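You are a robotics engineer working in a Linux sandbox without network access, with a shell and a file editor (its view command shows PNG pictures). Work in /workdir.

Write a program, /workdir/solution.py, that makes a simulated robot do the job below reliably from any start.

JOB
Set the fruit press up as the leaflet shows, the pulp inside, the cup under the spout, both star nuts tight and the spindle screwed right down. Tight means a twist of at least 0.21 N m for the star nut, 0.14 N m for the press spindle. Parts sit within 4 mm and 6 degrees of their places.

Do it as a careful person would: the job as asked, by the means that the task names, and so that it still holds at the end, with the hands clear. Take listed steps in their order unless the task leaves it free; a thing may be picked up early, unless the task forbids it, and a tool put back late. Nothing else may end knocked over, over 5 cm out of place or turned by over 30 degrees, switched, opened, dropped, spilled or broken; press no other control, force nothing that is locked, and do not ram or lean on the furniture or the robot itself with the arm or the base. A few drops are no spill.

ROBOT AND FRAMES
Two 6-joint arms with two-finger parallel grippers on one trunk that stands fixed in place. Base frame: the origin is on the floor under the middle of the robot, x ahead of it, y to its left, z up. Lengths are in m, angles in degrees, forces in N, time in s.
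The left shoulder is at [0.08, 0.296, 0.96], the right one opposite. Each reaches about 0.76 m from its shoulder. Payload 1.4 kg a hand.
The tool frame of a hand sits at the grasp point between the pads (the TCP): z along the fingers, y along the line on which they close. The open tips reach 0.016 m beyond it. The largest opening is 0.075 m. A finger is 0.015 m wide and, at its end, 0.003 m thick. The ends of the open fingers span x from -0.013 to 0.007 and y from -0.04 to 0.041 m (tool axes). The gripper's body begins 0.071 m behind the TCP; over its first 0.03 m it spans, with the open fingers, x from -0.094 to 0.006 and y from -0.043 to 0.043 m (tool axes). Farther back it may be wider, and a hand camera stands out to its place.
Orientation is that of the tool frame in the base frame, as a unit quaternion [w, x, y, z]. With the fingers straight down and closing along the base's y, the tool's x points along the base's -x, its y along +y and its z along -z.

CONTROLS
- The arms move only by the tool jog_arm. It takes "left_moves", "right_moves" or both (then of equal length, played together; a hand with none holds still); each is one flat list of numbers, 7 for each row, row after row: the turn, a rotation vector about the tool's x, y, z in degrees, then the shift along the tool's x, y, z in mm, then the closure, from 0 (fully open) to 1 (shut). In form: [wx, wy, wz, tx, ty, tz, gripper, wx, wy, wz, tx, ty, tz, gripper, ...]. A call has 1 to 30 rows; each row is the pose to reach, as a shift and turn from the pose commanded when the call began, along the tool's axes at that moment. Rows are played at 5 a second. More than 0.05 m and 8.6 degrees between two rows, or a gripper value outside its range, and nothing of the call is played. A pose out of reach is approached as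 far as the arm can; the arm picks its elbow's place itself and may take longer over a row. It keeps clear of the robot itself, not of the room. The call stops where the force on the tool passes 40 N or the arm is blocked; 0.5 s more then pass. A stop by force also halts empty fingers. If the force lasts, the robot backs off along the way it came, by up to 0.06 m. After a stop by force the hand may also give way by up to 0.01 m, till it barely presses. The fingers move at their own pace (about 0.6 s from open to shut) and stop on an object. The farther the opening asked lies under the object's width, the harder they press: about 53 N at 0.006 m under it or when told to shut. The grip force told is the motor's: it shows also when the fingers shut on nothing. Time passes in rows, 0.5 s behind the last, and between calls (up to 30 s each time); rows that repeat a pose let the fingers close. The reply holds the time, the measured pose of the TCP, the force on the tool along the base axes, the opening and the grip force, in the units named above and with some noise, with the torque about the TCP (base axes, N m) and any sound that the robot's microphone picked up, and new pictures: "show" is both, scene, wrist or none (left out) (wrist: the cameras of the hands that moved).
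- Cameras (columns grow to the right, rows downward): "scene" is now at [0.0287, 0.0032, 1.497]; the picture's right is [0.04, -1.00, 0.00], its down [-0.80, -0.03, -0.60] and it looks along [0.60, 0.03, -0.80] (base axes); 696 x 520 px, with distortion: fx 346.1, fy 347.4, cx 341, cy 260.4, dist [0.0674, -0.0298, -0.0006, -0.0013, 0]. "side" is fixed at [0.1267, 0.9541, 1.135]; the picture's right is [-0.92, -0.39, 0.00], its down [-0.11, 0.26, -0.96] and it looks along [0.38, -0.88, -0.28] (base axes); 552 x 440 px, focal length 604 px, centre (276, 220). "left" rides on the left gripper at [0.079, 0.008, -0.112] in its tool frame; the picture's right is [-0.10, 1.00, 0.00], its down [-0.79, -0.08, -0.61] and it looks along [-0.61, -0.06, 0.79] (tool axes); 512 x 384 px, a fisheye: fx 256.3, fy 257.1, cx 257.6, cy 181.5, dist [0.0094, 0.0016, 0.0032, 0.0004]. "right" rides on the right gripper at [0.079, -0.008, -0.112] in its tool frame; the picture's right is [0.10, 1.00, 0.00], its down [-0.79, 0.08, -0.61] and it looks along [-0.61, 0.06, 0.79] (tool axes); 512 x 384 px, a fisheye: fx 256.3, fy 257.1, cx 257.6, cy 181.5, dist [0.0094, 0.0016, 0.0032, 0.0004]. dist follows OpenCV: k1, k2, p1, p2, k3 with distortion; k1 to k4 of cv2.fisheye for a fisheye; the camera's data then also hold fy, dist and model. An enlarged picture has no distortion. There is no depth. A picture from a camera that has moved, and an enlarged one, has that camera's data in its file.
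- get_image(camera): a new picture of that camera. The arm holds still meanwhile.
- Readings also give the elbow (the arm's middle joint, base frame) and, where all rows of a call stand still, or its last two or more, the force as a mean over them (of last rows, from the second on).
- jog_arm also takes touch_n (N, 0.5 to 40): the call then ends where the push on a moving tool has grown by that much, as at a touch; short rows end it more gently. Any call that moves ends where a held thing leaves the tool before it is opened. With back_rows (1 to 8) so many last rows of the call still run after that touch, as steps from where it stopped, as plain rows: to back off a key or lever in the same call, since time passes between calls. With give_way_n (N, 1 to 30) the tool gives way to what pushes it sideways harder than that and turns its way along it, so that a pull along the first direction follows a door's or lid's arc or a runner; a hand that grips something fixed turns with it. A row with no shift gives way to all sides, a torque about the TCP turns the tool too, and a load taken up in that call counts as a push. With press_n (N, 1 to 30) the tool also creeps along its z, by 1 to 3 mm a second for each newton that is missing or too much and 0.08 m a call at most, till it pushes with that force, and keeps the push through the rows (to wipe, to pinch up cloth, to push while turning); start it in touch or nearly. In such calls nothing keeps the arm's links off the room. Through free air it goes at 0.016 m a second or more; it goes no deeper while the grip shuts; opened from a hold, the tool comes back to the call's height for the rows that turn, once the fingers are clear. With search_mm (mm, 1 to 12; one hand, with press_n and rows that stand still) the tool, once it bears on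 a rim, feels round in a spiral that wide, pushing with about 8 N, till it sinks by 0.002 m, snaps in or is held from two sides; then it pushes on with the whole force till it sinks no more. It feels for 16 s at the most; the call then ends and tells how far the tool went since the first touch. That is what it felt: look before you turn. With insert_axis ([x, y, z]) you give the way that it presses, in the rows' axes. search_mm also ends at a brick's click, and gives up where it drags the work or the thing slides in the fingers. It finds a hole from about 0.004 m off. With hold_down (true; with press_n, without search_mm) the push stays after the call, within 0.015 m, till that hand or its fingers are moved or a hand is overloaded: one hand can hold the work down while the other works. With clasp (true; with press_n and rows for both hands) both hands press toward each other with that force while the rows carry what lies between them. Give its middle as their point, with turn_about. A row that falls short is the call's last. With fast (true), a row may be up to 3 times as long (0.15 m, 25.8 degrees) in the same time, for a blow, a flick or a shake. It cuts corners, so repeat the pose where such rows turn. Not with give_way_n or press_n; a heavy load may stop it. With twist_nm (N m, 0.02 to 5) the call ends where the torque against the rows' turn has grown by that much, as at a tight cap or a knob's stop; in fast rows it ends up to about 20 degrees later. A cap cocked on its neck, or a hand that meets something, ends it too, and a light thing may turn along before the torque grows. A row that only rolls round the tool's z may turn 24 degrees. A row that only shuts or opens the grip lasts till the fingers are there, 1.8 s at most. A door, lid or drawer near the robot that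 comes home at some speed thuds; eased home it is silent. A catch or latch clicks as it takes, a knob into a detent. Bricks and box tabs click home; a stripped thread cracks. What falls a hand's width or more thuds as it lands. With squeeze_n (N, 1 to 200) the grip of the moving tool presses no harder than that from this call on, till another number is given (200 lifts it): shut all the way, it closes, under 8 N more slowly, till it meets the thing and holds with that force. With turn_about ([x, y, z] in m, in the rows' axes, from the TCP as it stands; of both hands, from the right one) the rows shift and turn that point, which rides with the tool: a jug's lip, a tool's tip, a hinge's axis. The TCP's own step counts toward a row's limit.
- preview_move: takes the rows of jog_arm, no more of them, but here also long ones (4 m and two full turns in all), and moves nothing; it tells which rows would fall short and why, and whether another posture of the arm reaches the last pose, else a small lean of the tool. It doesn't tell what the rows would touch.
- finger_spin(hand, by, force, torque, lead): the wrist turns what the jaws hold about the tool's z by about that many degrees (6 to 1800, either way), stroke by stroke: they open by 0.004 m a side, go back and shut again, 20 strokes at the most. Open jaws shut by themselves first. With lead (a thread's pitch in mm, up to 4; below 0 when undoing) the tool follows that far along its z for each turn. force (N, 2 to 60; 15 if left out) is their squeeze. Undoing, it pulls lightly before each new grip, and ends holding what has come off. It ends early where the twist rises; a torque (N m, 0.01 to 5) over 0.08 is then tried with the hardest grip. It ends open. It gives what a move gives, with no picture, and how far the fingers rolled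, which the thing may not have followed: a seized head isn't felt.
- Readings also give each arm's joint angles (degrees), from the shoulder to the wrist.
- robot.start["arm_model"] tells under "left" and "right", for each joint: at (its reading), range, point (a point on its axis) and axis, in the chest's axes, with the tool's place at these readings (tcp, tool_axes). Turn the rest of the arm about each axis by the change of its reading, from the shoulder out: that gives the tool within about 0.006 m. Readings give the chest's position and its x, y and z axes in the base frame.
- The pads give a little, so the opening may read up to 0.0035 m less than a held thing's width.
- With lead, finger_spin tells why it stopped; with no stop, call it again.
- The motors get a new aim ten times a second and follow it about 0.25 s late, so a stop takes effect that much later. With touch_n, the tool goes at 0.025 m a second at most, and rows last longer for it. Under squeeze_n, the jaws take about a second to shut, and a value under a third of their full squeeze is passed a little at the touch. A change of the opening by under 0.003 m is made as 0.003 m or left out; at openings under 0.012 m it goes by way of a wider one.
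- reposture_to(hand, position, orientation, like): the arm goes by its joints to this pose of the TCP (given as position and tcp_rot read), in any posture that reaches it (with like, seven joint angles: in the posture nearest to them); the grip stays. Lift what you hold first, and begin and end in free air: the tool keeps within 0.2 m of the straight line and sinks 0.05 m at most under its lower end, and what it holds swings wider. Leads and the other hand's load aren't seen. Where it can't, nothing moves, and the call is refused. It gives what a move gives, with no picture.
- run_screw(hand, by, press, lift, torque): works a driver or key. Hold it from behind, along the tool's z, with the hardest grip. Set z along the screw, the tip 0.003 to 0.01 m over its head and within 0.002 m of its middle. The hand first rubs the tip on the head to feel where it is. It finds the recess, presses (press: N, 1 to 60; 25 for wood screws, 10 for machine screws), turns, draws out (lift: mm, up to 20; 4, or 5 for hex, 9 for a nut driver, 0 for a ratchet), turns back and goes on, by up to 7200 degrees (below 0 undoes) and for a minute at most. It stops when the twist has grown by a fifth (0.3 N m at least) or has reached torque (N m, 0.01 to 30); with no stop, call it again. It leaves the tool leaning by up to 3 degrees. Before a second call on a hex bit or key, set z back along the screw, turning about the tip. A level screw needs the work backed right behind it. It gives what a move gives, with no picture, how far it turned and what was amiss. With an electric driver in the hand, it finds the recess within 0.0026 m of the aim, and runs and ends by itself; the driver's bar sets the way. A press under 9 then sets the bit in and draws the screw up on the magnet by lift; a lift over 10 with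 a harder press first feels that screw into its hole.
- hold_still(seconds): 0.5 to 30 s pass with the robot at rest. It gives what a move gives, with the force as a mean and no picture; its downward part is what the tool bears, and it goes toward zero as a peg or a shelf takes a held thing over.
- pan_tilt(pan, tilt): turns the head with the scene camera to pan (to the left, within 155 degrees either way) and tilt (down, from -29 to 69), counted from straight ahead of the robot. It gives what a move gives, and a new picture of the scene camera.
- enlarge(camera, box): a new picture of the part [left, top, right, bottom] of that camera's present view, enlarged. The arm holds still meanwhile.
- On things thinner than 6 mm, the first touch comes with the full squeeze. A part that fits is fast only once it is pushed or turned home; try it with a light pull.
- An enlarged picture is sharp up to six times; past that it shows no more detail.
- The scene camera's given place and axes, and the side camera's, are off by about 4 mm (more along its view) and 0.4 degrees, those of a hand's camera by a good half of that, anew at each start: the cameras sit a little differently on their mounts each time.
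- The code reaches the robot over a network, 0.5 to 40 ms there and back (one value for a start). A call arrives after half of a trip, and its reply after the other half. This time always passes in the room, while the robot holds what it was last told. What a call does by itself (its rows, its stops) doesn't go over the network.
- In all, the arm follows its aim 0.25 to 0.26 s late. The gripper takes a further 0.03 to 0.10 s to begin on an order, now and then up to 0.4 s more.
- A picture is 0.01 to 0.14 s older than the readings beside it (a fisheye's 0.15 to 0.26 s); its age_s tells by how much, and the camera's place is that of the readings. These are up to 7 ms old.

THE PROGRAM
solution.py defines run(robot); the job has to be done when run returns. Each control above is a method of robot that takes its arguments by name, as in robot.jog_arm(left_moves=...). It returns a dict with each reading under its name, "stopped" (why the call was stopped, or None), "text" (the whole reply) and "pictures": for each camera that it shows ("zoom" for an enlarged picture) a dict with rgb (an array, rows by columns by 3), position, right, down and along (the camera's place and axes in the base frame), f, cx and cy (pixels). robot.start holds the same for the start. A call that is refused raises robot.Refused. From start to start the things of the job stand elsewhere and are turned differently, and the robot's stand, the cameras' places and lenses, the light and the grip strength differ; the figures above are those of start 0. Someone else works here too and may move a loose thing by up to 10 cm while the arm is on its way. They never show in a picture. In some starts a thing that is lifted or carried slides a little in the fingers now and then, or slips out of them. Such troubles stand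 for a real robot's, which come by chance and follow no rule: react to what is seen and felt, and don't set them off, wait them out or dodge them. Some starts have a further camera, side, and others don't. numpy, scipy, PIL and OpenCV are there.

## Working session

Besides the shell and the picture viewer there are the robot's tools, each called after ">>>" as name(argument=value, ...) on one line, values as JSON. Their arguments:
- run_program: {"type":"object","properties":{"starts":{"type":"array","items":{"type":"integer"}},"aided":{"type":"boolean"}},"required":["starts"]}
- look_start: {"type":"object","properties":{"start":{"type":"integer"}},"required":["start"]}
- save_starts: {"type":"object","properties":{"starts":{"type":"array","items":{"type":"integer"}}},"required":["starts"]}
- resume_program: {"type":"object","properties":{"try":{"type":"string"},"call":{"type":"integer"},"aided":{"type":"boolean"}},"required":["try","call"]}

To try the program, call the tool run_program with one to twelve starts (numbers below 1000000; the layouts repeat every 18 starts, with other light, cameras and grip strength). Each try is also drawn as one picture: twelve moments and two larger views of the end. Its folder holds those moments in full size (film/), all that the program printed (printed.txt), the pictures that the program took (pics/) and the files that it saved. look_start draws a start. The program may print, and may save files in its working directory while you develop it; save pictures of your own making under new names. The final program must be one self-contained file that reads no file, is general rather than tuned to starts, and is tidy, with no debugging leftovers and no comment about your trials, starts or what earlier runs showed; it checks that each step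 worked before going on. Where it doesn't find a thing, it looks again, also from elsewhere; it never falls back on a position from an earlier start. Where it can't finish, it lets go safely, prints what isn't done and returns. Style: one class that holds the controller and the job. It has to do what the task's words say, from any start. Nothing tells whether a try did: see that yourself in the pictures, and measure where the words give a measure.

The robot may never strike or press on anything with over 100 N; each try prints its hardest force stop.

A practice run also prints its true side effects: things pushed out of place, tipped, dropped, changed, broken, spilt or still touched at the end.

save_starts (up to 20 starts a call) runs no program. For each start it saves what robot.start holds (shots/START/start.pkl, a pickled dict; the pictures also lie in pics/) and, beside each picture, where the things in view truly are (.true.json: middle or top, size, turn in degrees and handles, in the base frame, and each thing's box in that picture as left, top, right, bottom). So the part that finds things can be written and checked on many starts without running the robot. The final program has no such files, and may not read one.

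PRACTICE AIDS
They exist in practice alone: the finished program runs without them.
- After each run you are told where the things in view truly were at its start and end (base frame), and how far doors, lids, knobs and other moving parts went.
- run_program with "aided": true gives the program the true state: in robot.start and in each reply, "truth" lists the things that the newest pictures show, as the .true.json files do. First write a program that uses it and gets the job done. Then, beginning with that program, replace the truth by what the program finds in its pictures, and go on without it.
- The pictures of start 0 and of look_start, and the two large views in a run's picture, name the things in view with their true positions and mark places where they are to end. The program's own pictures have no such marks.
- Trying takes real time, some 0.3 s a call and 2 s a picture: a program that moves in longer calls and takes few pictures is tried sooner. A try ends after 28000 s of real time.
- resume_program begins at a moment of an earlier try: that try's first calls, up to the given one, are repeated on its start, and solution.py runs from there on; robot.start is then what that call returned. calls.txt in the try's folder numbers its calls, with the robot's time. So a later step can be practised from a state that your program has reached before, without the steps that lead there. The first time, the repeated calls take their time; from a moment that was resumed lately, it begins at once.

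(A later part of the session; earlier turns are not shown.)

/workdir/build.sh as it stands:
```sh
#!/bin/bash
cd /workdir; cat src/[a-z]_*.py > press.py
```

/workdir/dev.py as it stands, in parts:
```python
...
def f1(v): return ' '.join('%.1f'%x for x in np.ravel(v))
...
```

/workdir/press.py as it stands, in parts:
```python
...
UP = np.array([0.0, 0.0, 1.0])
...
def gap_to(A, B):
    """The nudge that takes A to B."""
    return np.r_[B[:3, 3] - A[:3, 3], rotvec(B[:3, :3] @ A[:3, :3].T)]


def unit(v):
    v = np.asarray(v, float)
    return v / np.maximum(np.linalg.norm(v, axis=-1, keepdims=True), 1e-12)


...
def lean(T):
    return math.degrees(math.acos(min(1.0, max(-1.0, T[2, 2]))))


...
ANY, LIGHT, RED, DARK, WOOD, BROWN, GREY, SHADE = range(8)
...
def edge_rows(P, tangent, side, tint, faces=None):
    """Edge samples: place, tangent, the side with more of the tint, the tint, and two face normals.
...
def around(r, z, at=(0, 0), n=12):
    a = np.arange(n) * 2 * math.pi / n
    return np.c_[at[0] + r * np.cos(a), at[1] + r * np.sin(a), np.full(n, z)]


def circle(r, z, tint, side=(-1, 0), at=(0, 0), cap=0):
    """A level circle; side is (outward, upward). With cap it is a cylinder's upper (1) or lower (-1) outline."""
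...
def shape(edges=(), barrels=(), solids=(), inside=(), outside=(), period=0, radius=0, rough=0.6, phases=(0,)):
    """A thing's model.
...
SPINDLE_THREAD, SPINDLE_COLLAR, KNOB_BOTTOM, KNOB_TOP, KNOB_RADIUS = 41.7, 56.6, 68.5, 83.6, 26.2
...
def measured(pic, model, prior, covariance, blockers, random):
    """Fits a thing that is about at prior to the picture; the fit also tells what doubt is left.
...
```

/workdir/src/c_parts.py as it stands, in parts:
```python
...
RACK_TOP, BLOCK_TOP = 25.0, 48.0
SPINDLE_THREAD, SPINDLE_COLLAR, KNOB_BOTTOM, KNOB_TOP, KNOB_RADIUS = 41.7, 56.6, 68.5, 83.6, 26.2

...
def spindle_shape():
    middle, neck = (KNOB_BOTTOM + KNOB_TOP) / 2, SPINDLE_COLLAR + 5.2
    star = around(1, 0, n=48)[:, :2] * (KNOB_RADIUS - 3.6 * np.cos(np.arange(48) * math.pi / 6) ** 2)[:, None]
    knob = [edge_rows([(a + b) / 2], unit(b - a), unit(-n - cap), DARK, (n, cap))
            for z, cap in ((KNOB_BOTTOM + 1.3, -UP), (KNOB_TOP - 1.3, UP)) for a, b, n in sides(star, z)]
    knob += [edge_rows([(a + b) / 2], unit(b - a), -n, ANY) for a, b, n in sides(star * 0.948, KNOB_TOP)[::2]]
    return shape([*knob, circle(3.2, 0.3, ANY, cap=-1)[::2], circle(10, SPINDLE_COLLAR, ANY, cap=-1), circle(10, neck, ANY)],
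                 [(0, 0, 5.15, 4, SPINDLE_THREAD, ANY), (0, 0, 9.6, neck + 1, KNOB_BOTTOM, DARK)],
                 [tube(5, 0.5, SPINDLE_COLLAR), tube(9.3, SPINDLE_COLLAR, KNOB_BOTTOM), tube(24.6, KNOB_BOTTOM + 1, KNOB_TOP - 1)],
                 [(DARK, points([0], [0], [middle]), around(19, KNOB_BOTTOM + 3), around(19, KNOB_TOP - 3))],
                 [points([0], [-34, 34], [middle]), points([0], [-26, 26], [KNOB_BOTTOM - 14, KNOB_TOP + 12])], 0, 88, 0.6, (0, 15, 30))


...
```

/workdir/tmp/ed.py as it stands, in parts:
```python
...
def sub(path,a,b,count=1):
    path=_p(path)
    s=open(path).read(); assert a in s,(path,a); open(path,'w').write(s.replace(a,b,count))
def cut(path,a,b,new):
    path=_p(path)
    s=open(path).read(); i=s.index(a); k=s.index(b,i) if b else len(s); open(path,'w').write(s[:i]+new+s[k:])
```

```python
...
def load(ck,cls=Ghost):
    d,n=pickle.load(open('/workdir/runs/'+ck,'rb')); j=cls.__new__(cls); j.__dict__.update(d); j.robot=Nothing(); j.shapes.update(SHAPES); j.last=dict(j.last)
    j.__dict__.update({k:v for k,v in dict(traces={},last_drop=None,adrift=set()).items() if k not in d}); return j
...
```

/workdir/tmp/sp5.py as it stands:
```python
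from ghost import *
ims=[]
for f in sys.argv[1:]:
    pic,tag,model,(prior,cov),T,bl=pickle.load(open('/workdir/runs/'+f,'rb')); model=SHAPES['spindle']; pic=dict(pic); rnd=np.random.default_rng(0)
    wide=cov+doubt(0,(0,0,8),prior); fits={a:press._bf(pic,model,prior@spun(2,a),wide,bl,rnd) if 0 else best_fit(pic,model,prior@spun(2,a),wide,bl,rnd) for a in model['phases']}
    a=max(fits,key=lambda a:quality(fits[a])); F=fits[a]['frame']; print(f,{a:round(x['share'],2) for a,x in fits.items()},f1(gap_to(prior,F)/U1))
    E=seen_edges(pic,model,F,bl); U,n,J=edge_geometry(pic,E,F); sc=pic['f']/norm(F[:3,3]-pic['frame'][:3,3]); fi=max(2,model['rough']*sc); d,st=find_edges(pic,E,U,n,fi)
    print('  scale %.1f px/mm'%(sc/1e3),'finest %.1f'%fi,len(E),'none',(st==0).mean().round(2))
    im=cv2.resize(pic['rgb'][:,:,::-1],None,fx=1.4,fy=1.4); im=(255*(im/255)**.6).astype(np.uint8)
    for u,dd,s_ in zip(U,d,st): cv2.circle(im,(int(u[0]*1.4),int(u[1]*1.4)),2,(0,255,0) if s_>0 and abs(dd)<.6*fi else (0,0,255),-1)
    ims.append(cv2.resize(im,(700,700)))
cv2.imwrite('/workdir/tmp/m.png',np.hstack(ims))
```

```bash
cd /workdir && cp -r src old/src_040 && cat tmp/ed.py && cat tmp/ghost.py | head -40 && cat src/d_pictures.py | sed -n 60,215p
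```

```text
def _p(path):
    if '/' in path: return path
    return '/workdir/src/'+path+('' if path.endswith('.py') else '.py')
def sub(path,a,b,count=1):
    path=_p(path)
    s=open(path).read(); assert a in s,(path,a); open(path,'w').write(s.replace(a,b,count))
def cut(path,a,b,new):
    path=_p(path)
    s=open(path).read(); i=s.index(a); k=s.index(b,i) if b else len(s); open(path,'w').write(s[:i]+new+s[k:])
import sys; sys.path.insert(0,'/workdir')
from dev import *
import dev
press.print=print
class Nothing:
    n=0; Refused=KeyError
class Ghost(FruitPress):
    """perfect execution, no vision"""
    V=True
    def log(s,*a):
        if s.V: print(*a)
    def send(s,h,aims,path=(),**o):
        if len(path): s.q[h]=path[-1]-s.cal[ZERO[h]]+s.cal[LASH[h]]*s.lash_side[h]; s.cal[DRIFT[h]]=0; s.rows=getattr(s,'rows',0)+len(aims)
        s.last[h+'_finger_gap']=(s.opening[h] or s._w)*MM
        return not o.get('twist_nm')
    def learn_lag(s,*a): pass
    def fix_aim(s,h): pass
    def take(s,name,plan,stop): s._w=plan['grip']['width']; return super().take(name,plan,stop)
    def close(s,h,sq): s.opening[h]=0; s.last[h+'_finger_gap']=s._w*MM; return s._w
    def look_at(s,*a,**k): return True
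    def look_in_hand(s,*a,**k): return True
    def barest_posture(s,h,goal): return FruitPress.barest_posture(s,h,goal)
    def sits(s,*a,**k): return True
    def sight_screw(s,*a,**k): return None
    def sweep(s,name):
        r=super().sweep(name); s._w=r[1]['width']; s._t=0; s.log('sweep',name,r[0],tilt_of(r[1]),r[2]); s.sw=getattr(s,'sw','')+f' {r[0][0]}{tilt_of(r[1])}:{r[2][0]-r[2][2]:.0f}'; return r
    def twist(s,*a): s._t+=.15; return s._t
    def find(s,name): raise RuntimeError('missing '+name)
    def fit_spindle(s): s.persist(s.advance,'spindle',SEATS['spindle'])
    def prepare(s): return True
    def persist(s,attempt,*a):
        for k in range(4):
            if attempt(*a): return
        raise RuntimeError('loop')
    def choose(s,name,t,*a):
        t0=time.process_time(); r=super().choose(name,t,*a); s.trail=getattr(s,'trail',[])+[(name,dev.slotno(r[1]),r[0],time.process_time()-t0)]
        s.log(f"CHOOSE {name} -> {dev.slotno(r[1])} {say(r[0])} at {f1(s.place[name][:2,3]*1e3)}"); return r
def load(ck,cls=Ghost):
    d,n=pickle.load(open('/workdir/runs/'+ck,'rb')); j=cls.__new__(cls); j.__dict__.update(d); j.robot=Nothing(); j.shapes.update(SHAPES); j.last=dict(j.last)
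    j.__dict__.update({k:v for k,v in dict(traces={},last_drop=None,adrift=set()).items() if k not in d}); return j
        r, g, b = cv2.split(rgb / cv2.resize(sums[0] / sums[1], rgb.shape[1::-1]))
        warm = r > 1.3 * b
        pic["colours"] = np.select([r > 1.9 * g, warm & (g > 1.32 * b), warm, np.maximum(r, b) < 0.47, (r < 0.86) | (b > 1.1 * r)],
                                   [RED, WOOD, BROWN, DARK, GREY], LIGHT).astype(np.uint8)
    return pic["colours"]


def colours_at(pic, P):
    """The colour classes at the points P; ANY outside the picture."""
    U = pixels(pic, P)
    seen = in_picture(pic, U, 1)
    U = np.where(seen[..., None], U, 0).astype(int)
    return np.where(seen, colours(pic)[U[..., 1], U[..., 0]], ANY)


def colour_match(pic, model, T, offsets=np.zeros((1, 3)), blockers=()):
    """How well the model's colours fit the picture at T, for each of the offsets: 1 at best. A hidden point counts half."""
    def likeness(colour, P, unseen):
        seen = unblocked(apply(T, P), pic["frame"][:3, 3], blockers)
        return np.where(seen, LIKENESS[colour, colours_at(pic, apply(T, P) + offsets[:, None])], unseen)

    hits = np.hstack([likeness(colour, P, 0.5) for colour, P in model["inside"]])
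    return hits.mean(1) - 0.5 * likeness(model["inside"][0][0], model["outside"], 0.0).mean(1)


def candidates(pic, model, rest, ground, others):
    """The frames where the model's colours fit best, for a thing that lies as rest does on one of the points ground.

    Colours tell little of the heading of a thing on its side, so it gets a candidate for each heading.
    """
    colour, anchor = model["inside"][0][0], apply(rest, model["inside"][0][1][0])
    ground = ground[LIKENESS[colour, colours_at(pic, ground + anchor[2] * UP)] > 0.45]
    ground = ground[unblocked(ground + anchor[2] * UP, pic["frame"][:3, 3], others)]
    period = model["period"] if lean(rest) < 1 else 360
    found, best = [], []
    for yaw in np.arange(0, period, 6 if model["radius"] > 0.1 else 10) if period else [0]:
        T = spun(2, yaw) @ frame(-anchor * [1, 1, 0]) @ rest
        score = colour_match(pic, model, T, ground)
        found += [(score[i], frame(ground[i]) @ T) for i in np.argsort(-score)[:12 if period else 400] if score[i] > 0.4]
    count, apart, turned = (5, 0.012, 0.3) if lean(rest) < 1 else (24, 0.04, 0.1)
    for score, T in sorted(found, key=lambda f: -f[0]):
        if len(best) < count and all(norm((T - B)[:3] @ np.r_[model["inside"][0][1][0], 1]) > apart or norm(rotvec(inv(B) @ T)) > turned for B in best):
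            best.append(T)
    return best


def unblocked(P, eye, blockers):
    """Which of the points P are hidden from eye by none of the blockers (solids, frame, skin)."""
    keep = np.ones(len(P), bool)
    for solids, B, skin in blockers:
        keep[keep] = ~hidden(solids, apply(inv(B), P[keep]), apply(inv(B), eye), skin)
    return keep


def facing_edges(pic, model, T):
    """The edges of the model at T that would show if nothing else were there.

    A face seen at a grazing angle mirrors its surroundings, so it counts as out of view.
    """
    eye = apply(inv(T), pic["frame"][:3, 3])
    E = edges_from(model, eye)
    view = unit(eye - E[:, :3])
    along, first, second = ((view * E[:, k:k + 3]).sum(1) for k in (3, 10, 13))
    E = E[(((first > GRAZING) != (second > GRAZING)) | ~E[:, 10:].any(1)) & (np.abs(along) < 0.97)]
    return E[~hidden(model["solids"], E[:, :3] + 2 * MM * (E[:, 10:13] + E[:, 13:16]), eye)]


def in_view(pic, E, T, blockers):
    E = E[in_picture(pic, pixels(pic, apply(T, E[:, :3])))]
    return E[unblocked(apply(T, E[:, :3]), pic["frame"][:3, 3], blockers)]


def edge_geometry(pic, E, T):
    """Pixels, picture normals, and how far each edge moves along its normal for a nudge of T."""
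    P = apply(T, E[:, :3])
    U = pixels(pic, P)
    G = np.stack([(pixels(pic, P + 1e-5 * e) - U) * 1e5 for e in np.eye(3)], -1)
    t = unit(np.einsum("nij,nj->ni", G, E[:, 3:6] @ T[:3, :3].T))
    n = np.c_[-t[:, 1], t[:, 0]]
    n *= np.where(np.einsum("ni,nij,nj->n", n, G, E[:, 6:9] @ T[:3, :3].T) < 0, -1.0, 1.0)[:, None]
    G = np.einsum("ni,nij->nj", n, G)
    return U, n, np.c_[G, np.cross(P - T[:3, 3], G)]


def contrast(E, inner, outer):
    """How strongly each pair of colours (edge, place, colour) on the two sides speaks for its edge.

    Wood may be lit or in shade, so any step also counts for it as far as it leads to a yellower colour. The edges
    within the red press count for its own tints alone.
    """
    tint, step, level = E[:, 9].astype(int)[:, None], inner - outer, (inner + outer) / 2
    yellowing = (level[..., 2] * step[..., 1] - level[..., 1] * step[..., 2]) / (level[..., 1] + level[..., 2] + 30) ** 2
    step = step / (level.max(2, keepdims=True) + 40)
    size, toward = 0.58 * np.linalg.norm(step, axis=2), (step * TINTS[tint]).sum(2)
    red = [(c[..., 0] > 1.5 * c[..., 1] + 8) & (c[..., 2] > 0.8 * c[..., 1]) for c in (inner, outer)]
    foreign = red[0] & np.isin(tint, (ANY, WOOD, DARK, GREY)) & (red[1] | (tint != ANY))
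    return np.select([foreign, np.isin(tint, (ANY, SHADE)), tint == WOOD], [0, size, np.maximum(toward, np.minimum(size, 10 * yellowing))], toward)


def likely_frames(pic, model, prior, covariance, blockers, random, count):
    """Of many frames drawn around prior, those at which the model's edges meet the most contrast."""
    E = in_view(pic, facing_edges(pic, model, prior), prior, blockers)
    if len(E) < 12:
        return []
    E = E[::1 + len(E) // 160]
    n, P = edge_geometry(pic, E, prior)[1], apply(prior, E[:, :3])
    X = random.multivariate_normal(np.zeros(6), 1.5 * covariance, 900)
    moves = X[:, :3] + np.cross(X[:, 3:], (P - prior[:3, 3])[:, None])
    U = pixels(pic, P[:, None] + moves)
    width = float(np.clip(round(0.12 * np.einsum("ni,nsi->ns", n, U).std(1).mean()), 1, 6))
    a, b = (sample(smoothed(pic, 0.7 * width), U + s * width * n[:, None]) for s in (1, -1))
    score = np.sqrt(contrast(E, a, b).clip(0, 0.15)).mean(0)
    best = []
    for i in np.argsort(-score)[:100]:
        if len(best) < count and all(np.abs(U[:, i] - U[:, k]).mean() > 1.5 * width for k in best):
            best.append(i)
    return [nudged(prior, X[i]) for i in best]


def find_edges(pic, E, U, n, reach):
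    """Offset of the likeliest edge within reach pixels along each normal, and its strength (0 where there is none)."""
    stride = 1.0 if reach < 9 else 2.0 if reach < 24 else 3.0
    s = np.arange(-math.ceil(reach / stride) - 2, math.ceil(reach / stride) + 3) * stride
    image, t = smoothed(pic, 0.7 * stride), np.c_[-n[:, 1], n[:, 0]]
    V = sum(sample(image, (U + t * w * stride)[:, None] + n[:, None] * s[None, :, None]) for w in (-1.5, 0, 1.5)) / 3
    g = contrast(E, V[:, 2:], V[:, :-2])
    a, b, c, s = g[:, :-2], g[:, 1:-1], g[:, 2:], s[2:-2]
    merit = np.where((b >= a) & (b > c) & (b > 0.025), np.sqrt(b.clip(0, 0.35)) * np.exp(-0.8 * (s / reach) ** 2), 0)
    i, k = np.arange(len(E)), merit.argmax(1)
    a, b, c, found = a[i, k], b[i, k], c[i, k], merit[i, k] > 0
    return np.where(found, s[k] + stride * 0.5 * (a - c) / np.minimum(a - 2 * b + c, -1e-9), 0), np.where(found, b, 0)


def fit_edges(pic, model, prior, covariance, blockers=(), start=None, reach=0.008):
    """Fits the model's edges to the picture, from start and searching reach metres wide at first.

    Gives the frame, the share of the edges in view that were met there, the merit (the share of all edges, with
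    those out of view counted half), and the information that the edges hold on the frame's nudge.
    """
    T = prior if start is None else start
    scale = pic["f"] / norm(T[:3, 3] - pic["frame"][:3, 3])
    finest = max(2.0, model["rough"] * scale)
    stiffness = np.linalg.inv(covariance)
    for step, width in enumerate([*np.geomspace(max(min(reach * scale, 45), finest), finest, 7), finest]):
        if step % 2 == 0:
            facing = facing_edges(pic, model, T)
            E = in_view(pic, facing, T, blockers)
        if len(E) < 12:
            return {"frame": prior, "share": 0.0, "merit": 0.0, "information": np.zeros((6, 6))}
        U, n, J = edge_geometry(pic, E, T)
        d, strength = find_edges(pic, E, U, n, width)
        x, pull = np.zeros(6), stiffness @ gap_to(prior, T)
        for _ in range(4):
            w = np.sqrt(strength.clip(0, 0.2) / 0.2) / (1 + ((d - J @ x) / (0.3 * width)) ** 2) / (0.5 * width) ** 2
            w *= min(1.0, INDEPENDENT_EDGES / len(E)) * (width / finest) ** 2
            H = J.T @ (J * w[:, None])
```

```bash
cd /workdir && cat > tmp/e1.py <<'EOF'
from ed import *
sub('c_parts','68.5, 83.6, 26.2','68.5, 83.6, 26.5')
cut('c_parts','    star = around(1, 0, n=48)','    return shape([*knob, circle(3.2',
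'''    out, lobe = around(1, 0, n=56), np.arange(56)[:, None] * 16 * math.pi / 56
    radius = KNOB_RADIUS - 1.83 * (1 + np.cos(lobe))
    along = unit(radius * np.cross(UP, out) + 8 * 1.83 * np.sin(lobe) * out)
    n = np.cross(along, UP)
    knob = [edge_rows(radius * out + z * UP, along, unit(-n - cap), DARK, (n, cap)) for z, cap in ((KNOB_BOTTOM + 1.3, -UP), (KNOB_TOP - 1.3, UP))]
''')
EOF
cd tmp && python e1.py && cd .. && ./build.sh && cd tmp && timeout 200 python sp5.py 040_start31/fit/0901_spindle.pkl 040_start31/fit/0917_spindle.pkl; ls ../runs | tail -30; ls ../runs/040_start31/fit | grep spindle | head -30
```

```text
040_start31/fit/0901_spindle.pkl {0: 1.0, 15: 1.0, 30: 1.0} -0.1 0.0 -0.5 11.1 3.1 -9.8
  scale 4.2 px/mm finest 2.5 50 none 0.0
040_start31/fit/0917_spindle.pkl {0: 0.25, 15: 0.68, 30: 0.62} -3.1 0.8 0.2 1.3 1.0 30.8
  scale 4.3 px/mm finest 2.6 56 none 0.2
024_start34
024_start35
025_start25
026_start25
027_start25
028_start25
029_start25
030_start31
031_start18
031_start25
031_start28
031_start31
031_start32
031_start33
031_start34
031_start35
031_start37
031_start38
031_start40
031_start42
032_start35
033_start35
034_start40
035_start33
036_start28
036_start33
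037_start31
038_start31
039_start31
040_start31
0892_spindle.pkl
0901_spindle.pkl
0905_spindle.pkl
0908_spindle.pkl
0917_spindle.pkl
0925_spindle.pkl
0926_spindle.pkl
0951_spindle.pkl
0955_spindle.pkl
0959_spindle.pkl
0967_spindle.pkl
0968_spindle.pkl
0969_spindle.pkl
0993_spindle.pkl
0997_spindle.pkl
1005_spindle.pkl
1014_spindle.pkl
1015_spindle.pkl
1016_spindle.pkl
1038_spindle.pkl
1042_spindle.pkl
1111_spindle.pkl
1112_spindle.pkl
1113_spindle.pkl
1135_spindle.pkl
1139_spindle.pkl
1179_spindle.pkl
1188_spindle.pkl
1189_spindle.pkl
1190_spindle.pkl
```

View /workdir/tmp/m.png

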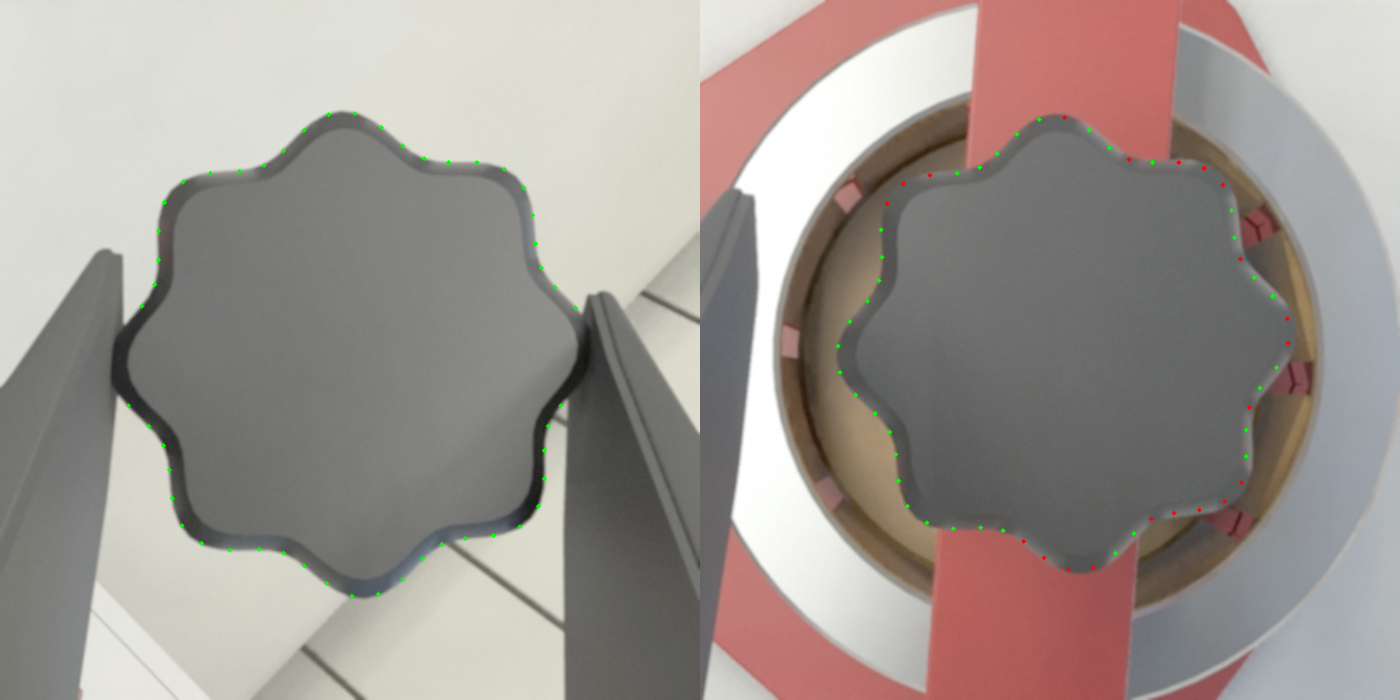

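```bash
cd /workdir && sed -n 215,300p src/d_pictures.py; ls runs/031_*/fit/*_spindle.pkl | wc -l; grep -n "spindle" runs/040_start31/log.txt | head -40
```

```text
            H = J.T @ (J * w[:, None])
            x = np.linalg.solve(H + stiffness, J.T @ (w * d) - pull)
        T = nudged(T, x)
    share = float(np.mean((np.abs(d - J @ x) < 0.6 * finest) & (strength > 0)))
    return {"frame": T, "share": share, "merit": 0.5 + (share - 0.5) * len(E) / len(facing), "information": H}


def quality(fit):
    return (fit["share"] + 2 * fit["merit"]) / 3 if fit["share"] > 0.5 else fit["share"]


def best_fit(pic, model, prior, covariance, blockers, random):
    """Fits the model from prior and, unless that meets nearly all its edges, from other likely frames."""
    width = math.sqrt(np.trace(covariance[:3, :3]))
    fits = [fit_edges(pic, model, prior, covariance, blockers, reach=min(0.015, 0.001 + width))]
    for start in likely_frames(pic, model, prior, covariance, blockers, random, 5) if fits[0]["share"] < 0.88 else ():
        fits.append(fit_edges(pic, model, prior, covariance, blockers, start, 0.001 + 0.25 * width))
    gaps = np.array([gap_to(prior, fit["frame"]) for fit in fits])
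    return fits[np.argmax([quality(fit) for fit in fits] - 0.0035 * (gaps * np.linalg.solve(covariance, gaps.T).T).sum(1))]


def measured(pic, model, prior, covariance, blockers, random):
    """Fits a thing that is about at prior to the picture; the fit also tells what doubt is left.

    Its size in the picture tells its distance no better than the model is true.
    """
    ray = np.r_[prior[:3, 3] - pic["frame"][:3, 3], 0, 0, 0] * 0.6 * model["rough"] / model["radius"]
    wide = covariance + np.outer(ray, ray) + doubt(0, (0, 0, 8 * (len(model["phases"]) > 1)), prior)
    fits = {a: best_fit(pic, model, prior @ spun(2, a), wide, blockers, random) for a in model["phases"]}
    phase = max(fits, key=lambda a: quality(fits[a]))
    fit, gain = fits[phase], covariance @ np.linalg.inv(wide)
    left = covariance - gain @ covariance + gain @ np.linalg.inv(np.linalg.inv(wide) + fit["information"]) @ gain.T
    return dict(fit, frame=nudged(prior, gain @ gap_to(prior, fit["frame"] @ spun(2, -phase))), doubt=(left + left.T) / 2)


def patches_on(pic, height, classes, least):
    """A level grid of points, and the outlines (in grid steps) of the patches of these colours at least so wide on it."""
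    X, Y = np.meshgrid(np.arange(0.16, 1.1, GRID), np.arange(-0.9, 0.9, GRID), indexing="ij")
    P = np.stack([X, Y, np.full(X.shape, height)], -1)
    size = round(least / GRID)
    mask = cv2.morphologyEx(np.isin(colours_at(pic, P), classes).astype(np.uint8), cv2.MORPH_OPEN, np.ones((size, size), np.uint8))
    return P, cv2.findContours(mask, cv2.RETR_EXTERNAL, cv2.CHAIN_APPROX_SIMPLE)[0]


def table_top(pic, height):
    """A grid of points on the table: within the common outline of the large bare patches in the picture."""
    P, patches = patches_on(pic, height, [LIGHT], 0.036)
    large = [c for c in patches if cv2.contourArea(c) * GRID ** 2 > 0.06]
    inside = np.ones(P.shape[:2], np.uint8)
    if large:
        inside = cv2.fillConvexPoly(0 * inside, cv2.convexHull(np.vstack(large)), 1)
    return P[inside > 0]


def leaflet_shape(pic, base, blockers):
    """The standing leaflet as an obstacle: the room over the reddish drawings that show beyond the base."""
    P, patches = patches_on(pic, base[2, 3], [RED, BROWN], 0.008)
    spots = [P[c[:, 0, 1], c[:, 0, 0]] for c in patches if cv2.contourArea(c) * GRID ** 2 < 0.01]
    spots = [s for s in spots if s[:, 0].min() > base[0, 3] + 0.15 and np.abs(s[:, 1] - base[1, 3]).max() < 0.4
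             and unblocked(s.mean(0)[None], pic["frame"][:3, 3], blockers)[0]]
    if len(spots) < 3:
        return shape(radius=2000)
    grown = (np.vstack(spots)[:, None] + around(0.04, 0))[..., :2].reshape(-1, 2) / MM
    corners = cv2.boxPoints(cv2.minAreaRect(grown.astype(np.float32)))
    return shape(solids=[prism(sorted(corners, key=lambda c: heading(c - corners.mean(0))), 0, 300)], radius=2000)


def find_thing(pic, model, rests, ground, others, blockers, random):
    """Searches the picture for a thing that lies in one of the ways rests; gives (score, frame) for each likely place."""
    def on_table(T):
        return doubt((5, 5, 0.5), (0.3, 0.3, 6), lever=(T[:3, 3] - apply(T, model["inside"][0][1][0])) * [1, 1, 0])

    def scored(fit):
        return quality(fit) + colour_match(pic, model, fit["frame"], blockers=blockers)[0], fit["frame"]

    guesses = [guess for rest in rests for guess in candidates(pic, model, rest, ground, others)]
    found = sorted((scored(fit_edges(pic, model, T, on_table(T), blockers, reach=0.006)) for T in guesses), key=lambda f: -f[0])
    return found + [scored(measured(pic, model, T, on_table(T), blockers, random)) for score, T in found[:6] if score > 0.8 and lean(T) > 45]
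113
124:[885 1822s] inspect spindle 516.7 47.9 True 574.3 74.3 745.2
125:[885 1822s] FOUND spindle 574.3 74.3 745.2 lean 73
126:[885 1822s] CHOOSE spindle -> seat right tilt 36 w 53 drop 0 via (0, 0, 62) effort 1.0 at 574.3 74.3
129:[892 1846s]   measure spindle 0.52/0.52 -0.1 -0.4 2.9 -0.0 0.0 0.0
135:[901 1865s]   measure spindle 0.54/0.54 -0.7 -0.1 0.2 0.1 0.1 0.1
136:[901 1865s]   measure spindle 0.56/0.56 -1.0 -0.0 0.4 0.3 0.2 -0.0
140:[905 1872s]   measure spindle 0.51/0.51 0.1 -0.3 0.2 -0.3 -0.0 -0.2
141:[905 1872s]   measure spindle 0.53/0.53 0.1 1.1 0.7 0.7 0.0 0.0
145:[908 1877s]   measure spindle 0.44/0.44 -0.0 -0.0 0.0 -0.0 -0.0 0.2
146:[908 1877s]   measure spindle 0.47/0.47 0.1 2.0 0.8 1.7 0.0 -0.3
152:[917 1892s]   measure spindle 0.40/0.40 -0.5 -0.1 0.9 0.2 -0.6 0.5
153:[917 1892s]   measure spindle 0.42/0.42 -0.6 0.0 1.2 0.4 -0.6 0.1
154:[917 1892s]   measure spindle 0.40/0.40 -1.7 0.1 2.2 0.7 0.2 6.6
155:[917 1892s]   sight right spindle False
156:[917 1892s] SITS spindle False -0.2 -0.1 0.0 target
157:PRINT Trying again: the spindle is not seen in its place. 
161:[925 1904s]   measure spindle 0.69/0.64 0.0 0.3 -0.4 0.4 0.2 -0.5
162:[925 1904s]   sight scene spindle True
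163:[926 1904s]   measure spindle 0.00/0.00 0.0 0.0 0.0 0.0 0.0 0.0
164:[926 1904s]   measure spindle 0.00/0.00 0.0 0.0 0.0 0.0 0.0 0.0
165:[926 1904s]   measure spindle 0.06/0.08 -39.7 26.0 -0.2 -0.0 -0.0 -9.4
166:[926 1904s]   sight scene spindle False
167:[932 1904s] inspect spindle 411.7 -143.4 False 
169:[936 1932s] inspect spindle 565.6 -203.4 False 
171:[940 1960s] inspect spindle 285.3 -702.1 False 
174:[946 1992s] inspect spindle 537.0 585.7 False 
175:[946 1992s] inspect spindle 411.7 -143.4 False 
178:[951 2001s]   measure spindle 0.00/0.07 0.0 0.0 0.0 0.0 0.0 0.0
179:[951 2001s]   measure spindle 0.00/0.07 0.0 0.0 0.0 0.0 0.0 0.0
180:[951 2001s]   measure spindle 0.00/0.07 0.0 0.0 0.0 0.0 0.0 0.0
181:[951 2001s]   sight left spindle False
182:[951 2001s] inspect spindle 574.3 73.9 False 
183:[951 2001s] inspect spindle 411.7 -143.4 False 
185:[955 2009s]   measure spindle 0.00/0.00 0.0 0.0 0.0 0.0 0.0 0.0
186:[955 2009s]   measure spindle 0.00/0.00 0.0 0.0 0.0 0.0 0.0 0.0
187:[955 2009s]   measure spindle 0.00/0.00 0.0 0.0 0.0 0.0 0.0 0.0
188:[955 2009s]   sight left spindle False
189:[955 2009s] inspect spindle 574.3 73.9 True 410.3 126.8 745.2
190:[955 2009s] FOUND spindle 410.3 126.8 745.2 lean 72
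191:[955 2009s] CHOOSE spindle -> seat left tilt 72 w 53 drop 0 via (0, 0, 62) effort 1.5 at 410.3 126.8
```

```bash
cd /workdir/tmp && cat > sp6.py <<'EOF'
from ghost import *
import glob
def variant(tint):
    m=dict(SHAPES['spindle']); E=m['edges'].copy(); k=(E[:,2]>0.069); E[k,9]=tint; m['edges']=E; return m
fs=sorted(glob.glob('/workdir/runs/031_*/fit/*_spindle.pkl'))[::3]+sorted(glob.glob('/workdir/runs/040_*/fit/*_spindle.pkl'))[:16]
for f in fs:
    pic,tag,model,(prior,cov),T,bl=pickle.load(open(f,'rb')); pic=dict(pic); out=[]
    for m in (model,variant(DARK),variant(ANY)):
        r=measured(pic,m,prior,cov,bl,np.random.default_rng(0)); out.append('%.2f (%s)'%(r['share'],f1(gap_to(prior,r['frame'])[:3]/MM)))
    print(f[14:],pic['camera'],'lean %.0f'%lean(prior),' | '.join(out),flush=True)
EOF
timeout 550 python sp6.py
```

```text
031_start18/fit/1233_spindle.pkl left lean 72 0.74 (0.3 0.9 2.1) | 0.74 (0.3 0.8 2.2) | 0.77 (0.3 0.8 2.2)
031_start18/fit/1251_spindle.pkl left lean 0 0.89 (0.1 -0.1 0.1) | 0.76 (0.2 -0.2 0.1) | 0.78 (0.2 -0.2 0.1)
031_start18/fit/1265_spindle.pkl left lean 0 0.74 (-0.0 -0.1 0.9) | 0.70 (-0.1 -0.0 1.1) | 0.74 (-0.1 -0.0 1.1)
031_start18/fit/1320_spindle.pkl left lean 0 0.72 (0.1 -0.2 -0.6) | 0.70 (0.1 -0.2 -0.6) | 0.75 (0.1 -0.2 -0.5)
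031_start18/fit/1454_spindle.pkl left lean 0 0.67 (0.1 -0.2 -0.7) | 0.63 (0.1 -0.2 -0.7) | 0.75 (0.1 -0.2 -0.7)
031_start25/fit/1201_spindle.pkl left lean 73 0.94 (0.3 -0.2 0.6) | 0.94 (0.4 -0.4 0.7) | 0.94 (0.3 -0.2 0.6)
031_start25/fit/1216_spindle.pkl left lean 72 0.57 (-0.3 0.4 2.2) | 0.57 (-0.2 0.5 1.5) | 0.58 (-0.2 0.2 0.4)
031_start25/fit/1233_spindle.pkl left lean 0 0.64 (-4.5 4.9 -0.7) | 0.73 (-1.9 2.1 -0.2) | 0.73 (3.5 -3.7 0.5)
031_start25/fit/1271_spindle.pkl right lean 0 0.47 (0.0 0.0 1.4) | 0.49 (-0.0 0.0 1.0) | 0.57 (-0.0 0.0 0.9)
031_start25/fit/1357_spindle.pkl right lean 0 0.52 (-0.0 0.0 -1.1) | 0.51 (-0.0 -0.0 -0.0) | 0.47 (-0.0 0.0 -1.1)
031_start32/fit/1601_spindle.pkl left lean 12 0.69 (1.2 2.4 -1.2) | 0.68 (2.6 3.3 -1.7) | 0.71 (-1.4 1.1 -1.4)
031_start32/fit/1611_spindle.pkl left lean 1 0.83 (0.2 -0.0 -0.2) | 0.80 (0.2 -0.0 -0.2) | 0.84 (0.2 -0.1 -0.1)
031_start32/fit/1625_spindle.pkl left lean 1 0.75 (0.1 0.3 0.1) | 0.75 (0.1 0.4 0.1) | 0.81 (0.2 0.3 0.2)
031_start32/fit/1652_spindle.pkl right lean 0 0.70 (0.1 0.0 0.5) | 0.69 (0.1 -0.0 0.8) | 0.75 (0.1 -0.0 0.8)
031_start32/fit/1707_spindle.pkl right lean 0 0.76 (-0.0 -0.0 -1.2) | 0.67 (-0.0 -0.0 -1.1) | 0.74 (0.0 -0.0 -1.1)
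031_start34/fit/1209_spindle.pkl left lean 0 0.73 (-1.1 0.3 -0.1) | 0.73 (-3.1 2.5 -0.4) | 0.75 (-3.1 2.4 -0.4)
031_start34/fit/1223_spindle.pkl left lean 0 0.49 (-0.9 0.2 0.9) | 0.44 (-0.4 -0.2 0.5) | 0.58 (-0.6 -0.1 0.7)
031_start34/fit/1281_spindle.pkl right lean 0 0.53 (-0.0 0.0 -0.5) | 0.57 (-0.0 -0.1 -0.1) | 0.50 (-0.1 -0.0 -0.4)
031_start34/fit/1394_spindle.pkl right lean 0 0.57 (-0.1 -0.0 -1.5) | 0.53 (-0.1 -0.0 -1.8) | 0.57 (-0.1 0.0 -0.1)
031_start35/fit/0894_spindle.pkl left lean 1 0.70 (-1.8 3.1 -0.1) | 0.71 (-1.7 3.1 -0.2) | 0.82 (-1.4 2.8 -0.1)
031_start35/fit/0908_spindle.pkl left lean 0 0.51 (-0.9 0.2 0.5) | 0.47 (-0.6 0.1 0.6) | 0.50 (-0.6 0.1 0.7)
031_start35/fit/1009_spindle.pkl right lean 0 0.80 (-0.1 0.0 -2.2) | 0.72 (-0.1 -0.0 -2.0) | 0.78 (-0.1 -0.0 -2.0)
031_start35/fit/1081_spindle.pkl right lean 0 0.73 (-0.1 0.0 -1.6) | 0.64 (-0.1 -0.0 -1.3) | 0.66 (-0.1 -0.0 -1.3)
031_start37/fit/0921_spindle.pkl left lean 1 0.75 (0.4 0.2 -0.1) | 0.75 (0.1 0.6 0.7) | 0.83 (0.1 0.6 0.7)
031_start37/fit/0940_spindle.pkl right lean 0 0.79 (0.1 0.0 0.2) | 0.67 (0.1 -0.0 0.3) | 0.82 (0.1 -0.1 0.3)
031_start37/fit/0992_spindle.pkl right lean 0 0.86 (-0.1 -0.0 -0.9) | 0.70 (-0.1 -0.0 -0.9) | 0.73 (-0.0 -0.0 -0.8)
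031_start37/fit/1117_spindle.pkl right lean 0 0.84 (0.0 0.1 -1.2) | 0.63 (0.1 0.0 -1.1) | 0.74 (0.1 -0.0 -1.1)
031_start38/fit/0948_spindle.pkl left lean 0 0.81 (0.9 -0.1 0.1) | 0.77 (1.7 -0.3 0.3) | 0.79 (1.5 -0.2 1.5)
031_start38/fit/0964_spindle.pkl right lean 0 0.78 (-0.1 0.1 1.2) | 0.70 (-0.1 0.1 1.4) | 0.72 (-0.1 0.1 1.4)
031_start38/fit/1028_spindle.pkl right lean 0 0.62 (-0.0 0.0 -0.9) | 0.51 (-0.0 -0.0 -0.7) | 0.64 (-0.0 -0.0 -0.6)
031_start38/fit/1188_spindle.pkl right lean 0 0.63 (-0.1 -0.0 -0.9) | 0.53 (-0.0 -0.0 -1.0) | 0.71 (-0.1 -0.1 -0.7)
031_start40/fit/0880_spindle.pkl left lean 0 0.69 (0.2 0.3 0.3) | 0.66 (0.3 -0.1 0.3) | 0.69 (-0.0 0.7 0.5)
031_start40/fit/0896_spindle.pkl left lean 0 0.59 (-0.1 -0.1 0.2) | 0.62 (-0.2 -0.5 0.2) | 0.65 (-0.2 -0.5 0.2)
031_start40/fit/0934_spindle.pkl left lean 0 0.58 (0.0 0.0 -0.9) | 0.62 (0.0 -0.0 -1.2) | 0.84 (0.0 0.1 -1.3)
031_start42/fit/0987_spindle.pkl left lean 72 0.49 (1.2 1.2 0.0) | 0.70 (-1.2 0.0 1.7) | 0.88 (-1.1 -0.1 1.7)
031_start42/fit/1001_spindle.pkl left lean 0 0.56 (4.8 1.6 2.6) | 0.76 (-0.2 -0.2 0.9) | 0.85 (-0.8 -0.4 1.0)
031_start42/fit/1036_spindle.pkl right lean 0 0.67 (-0.0 0.0 0.0) | 0.69 (0.0 -0.0 0.4) | 0.75 (-0.0 -0.1 0.4)
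031_start42/fit/1094_spindle.pkl right lean 0 0.69 (-0.1 -0.0 -1.3) | 0.70 (-0.0 -0.1 -1.1) | 0.75 (-0.0 -0.1 -1.1)
040_start31/fit/0892_spindle.pkl right lean 73 0.52 (-0.1 -0.5 3.0) | 0.67 (1.5 -0.1 1.9) | 0.71 (-0.0 -0.4 1.9)
040_start31/fit/0901_spindle.pkl right lean 49 0.56 (-1.0 0.0 0.4) | 1.00 (-0.1 0.0 -0.4) | 1.00 (-0.1 0.0 -0.4)
040_start31/fit/0905_spindle.pkl right lean 0 0.53 (0.1 2.6 0.7) | 0.90 (0.2 -0.0 -0.7) | 0.94 (0.2 0.0 -0.6)
040_start31/fit/0908_spindle.pkl right lean 0 0.47 (-0.6 -3.7 2.3) | 0.84 (0.0 -1.2 -0.8) | 0.92 (-0.2 -0.9 -0.7)
040_start31/fit/0917_spindle.pkl right lean 0 0.44 (-1.4 0.9 1.3) | 0.68 (-3.5 0.8 0.2) | 1.00 (0.1 -1.1 2.5)
040_start31/fit/0925_spindle.pkl scene lean 0 0.69 (0.0 0.3 -0.4) | 0.66 (-0.3 0.0 -1.6) | 0.77 (-0.3 -0.1 -1.6)
040_start31/fit/0926_spindle.pkl scene lean 73 0.00 (0.0 0.0 0.0) | 0.00 (0.0 0.0 0.0) | 0.06 (-23.6 27.8 -0.1)
040_start31/fit/0951_spindle.pkl left lean 73 0.01 (-1.0 0.3 -0.0) | 0.02 (-10.0 -5.6 0.0) | 0.01 (0.2 -0.1 0.0)
040_start31/fit/0955_spindle.pkl left lean 73 0.00 (0.0 0.0 0.0) | 0.00 (0.0 0.0 0.0) | 0.00 (0.0 0.0 0.0)
040_start31/fit/0959_spindle.pkl left lean 72 0.32 (-10.4 1.4 -0.8) | 0.42 (-10.4 1.1 -0.8) | 0.40 (-10.3 0.8 -1.0)
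040_start31/fit/0967_spindle.pkl scene lean 72 0.38 (-9.9 16.2 -0.0) | 0.44 (-9.9 11.2 -0.0) | 0.44 (-9.9 11.2 -0.0)
040_start31/fit/0968_spindle.pkl scene lean 0 0.71 (-0.2 0.1 -0.6) | 0.68 (-0.3 -0.1 -1.7) | 0.79 (-0.2 0.3 -1.6)
040_start31/fit/0969_spindle.pkl scene lean 73 0.04 (-29.2 27.8 -0.2) | 0.00 (0.0 0.0 0.0) | 0.06 (-29.8 26.7 -0.2)
040_start31/fit/0993_spindle.pkl left lean 72 0.32 (-12.4 3.3 -0.1) | 0.37 (-12.2 -0.7 -0.0) | 0.37 (-12.3 -0.7 -0.0)
040_start31/fit/0997_spindle.pkl left lean 73 0.00 (0.0 0.0 0.0) | 0.00 (0.0 0.0 0.0) | 0.00 (0.0 0.0 0.0)
040_start31/fit/1005_spindle.pkl right lean 72 0.06 (-6.2 3.0 0.7) | 0.11 (-8.4 -0.9 0.7) | 0.11 (-8.3 -1.1 0.8)
```

```bash
cd /workdir/tmp && python - <<'EOF'
from ed import *
sub('c_parts','along, unit(-n - cap), DARK, (n, cap)) for z, cap','along, unit(-n - cap), ANY, (n, cap)) for z, cap')
EOF
cd .. && ./build.sh && cd tmp && sed -i "s/cv2.imwrite('\/workdir\/tmp\/m.png',np.hstack(ims))/cv2.imwrite('\/workdir\/tmp\/m.png',np.hstack(ims) if len(ims)<4 else np.vstack([np.hstack(ims[:2]),np.hstack(ims[2:4])]))/" sp5.py && timeout 200 python sp5.py 031_start25/fit/1357_spindle.pkl 031_start35/fit/0908_spindle.pkl 031_start34/fit/1281_spindle.pkl 031_start25/fit/1233_spindle.pkl
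```

```text
031_start25/fit/1357_spindle.pkl {0: 0.44, 15: 0.59, 30: 0.47} -0.0 0.0 0.0 -0.1 -0.1 14.3
  scale 2.0 px/mm finest 2.0 68 none 0.31
031_start35/fit/0908_spindle.pkl {0: 0.45, 15: 0.5, 30: 0.51} -0.6 -0.1 0.1 -1.3 -0.5 31.4
  scale 2.9 px/mm finest 2.0 72 none 0.43
031_start34/fit/1281_spindle.pkl {0: 0.4, 15: 0.45, 30: 0.5} -0.1 -0.0 -0.3 -0.0 -0.2 30.2
  scale 2.1 px/mm finest 2.0 66 none 0.27
031_start25/fit/1233_spindle.pkl {0: 0.65, 15: 0.68, 30: 0.7} 2.6 -2.7 -0.1 -2.9 -1.7 27.5
  scale 2.9 px/mm finest 2.0 93 none 0.09
```

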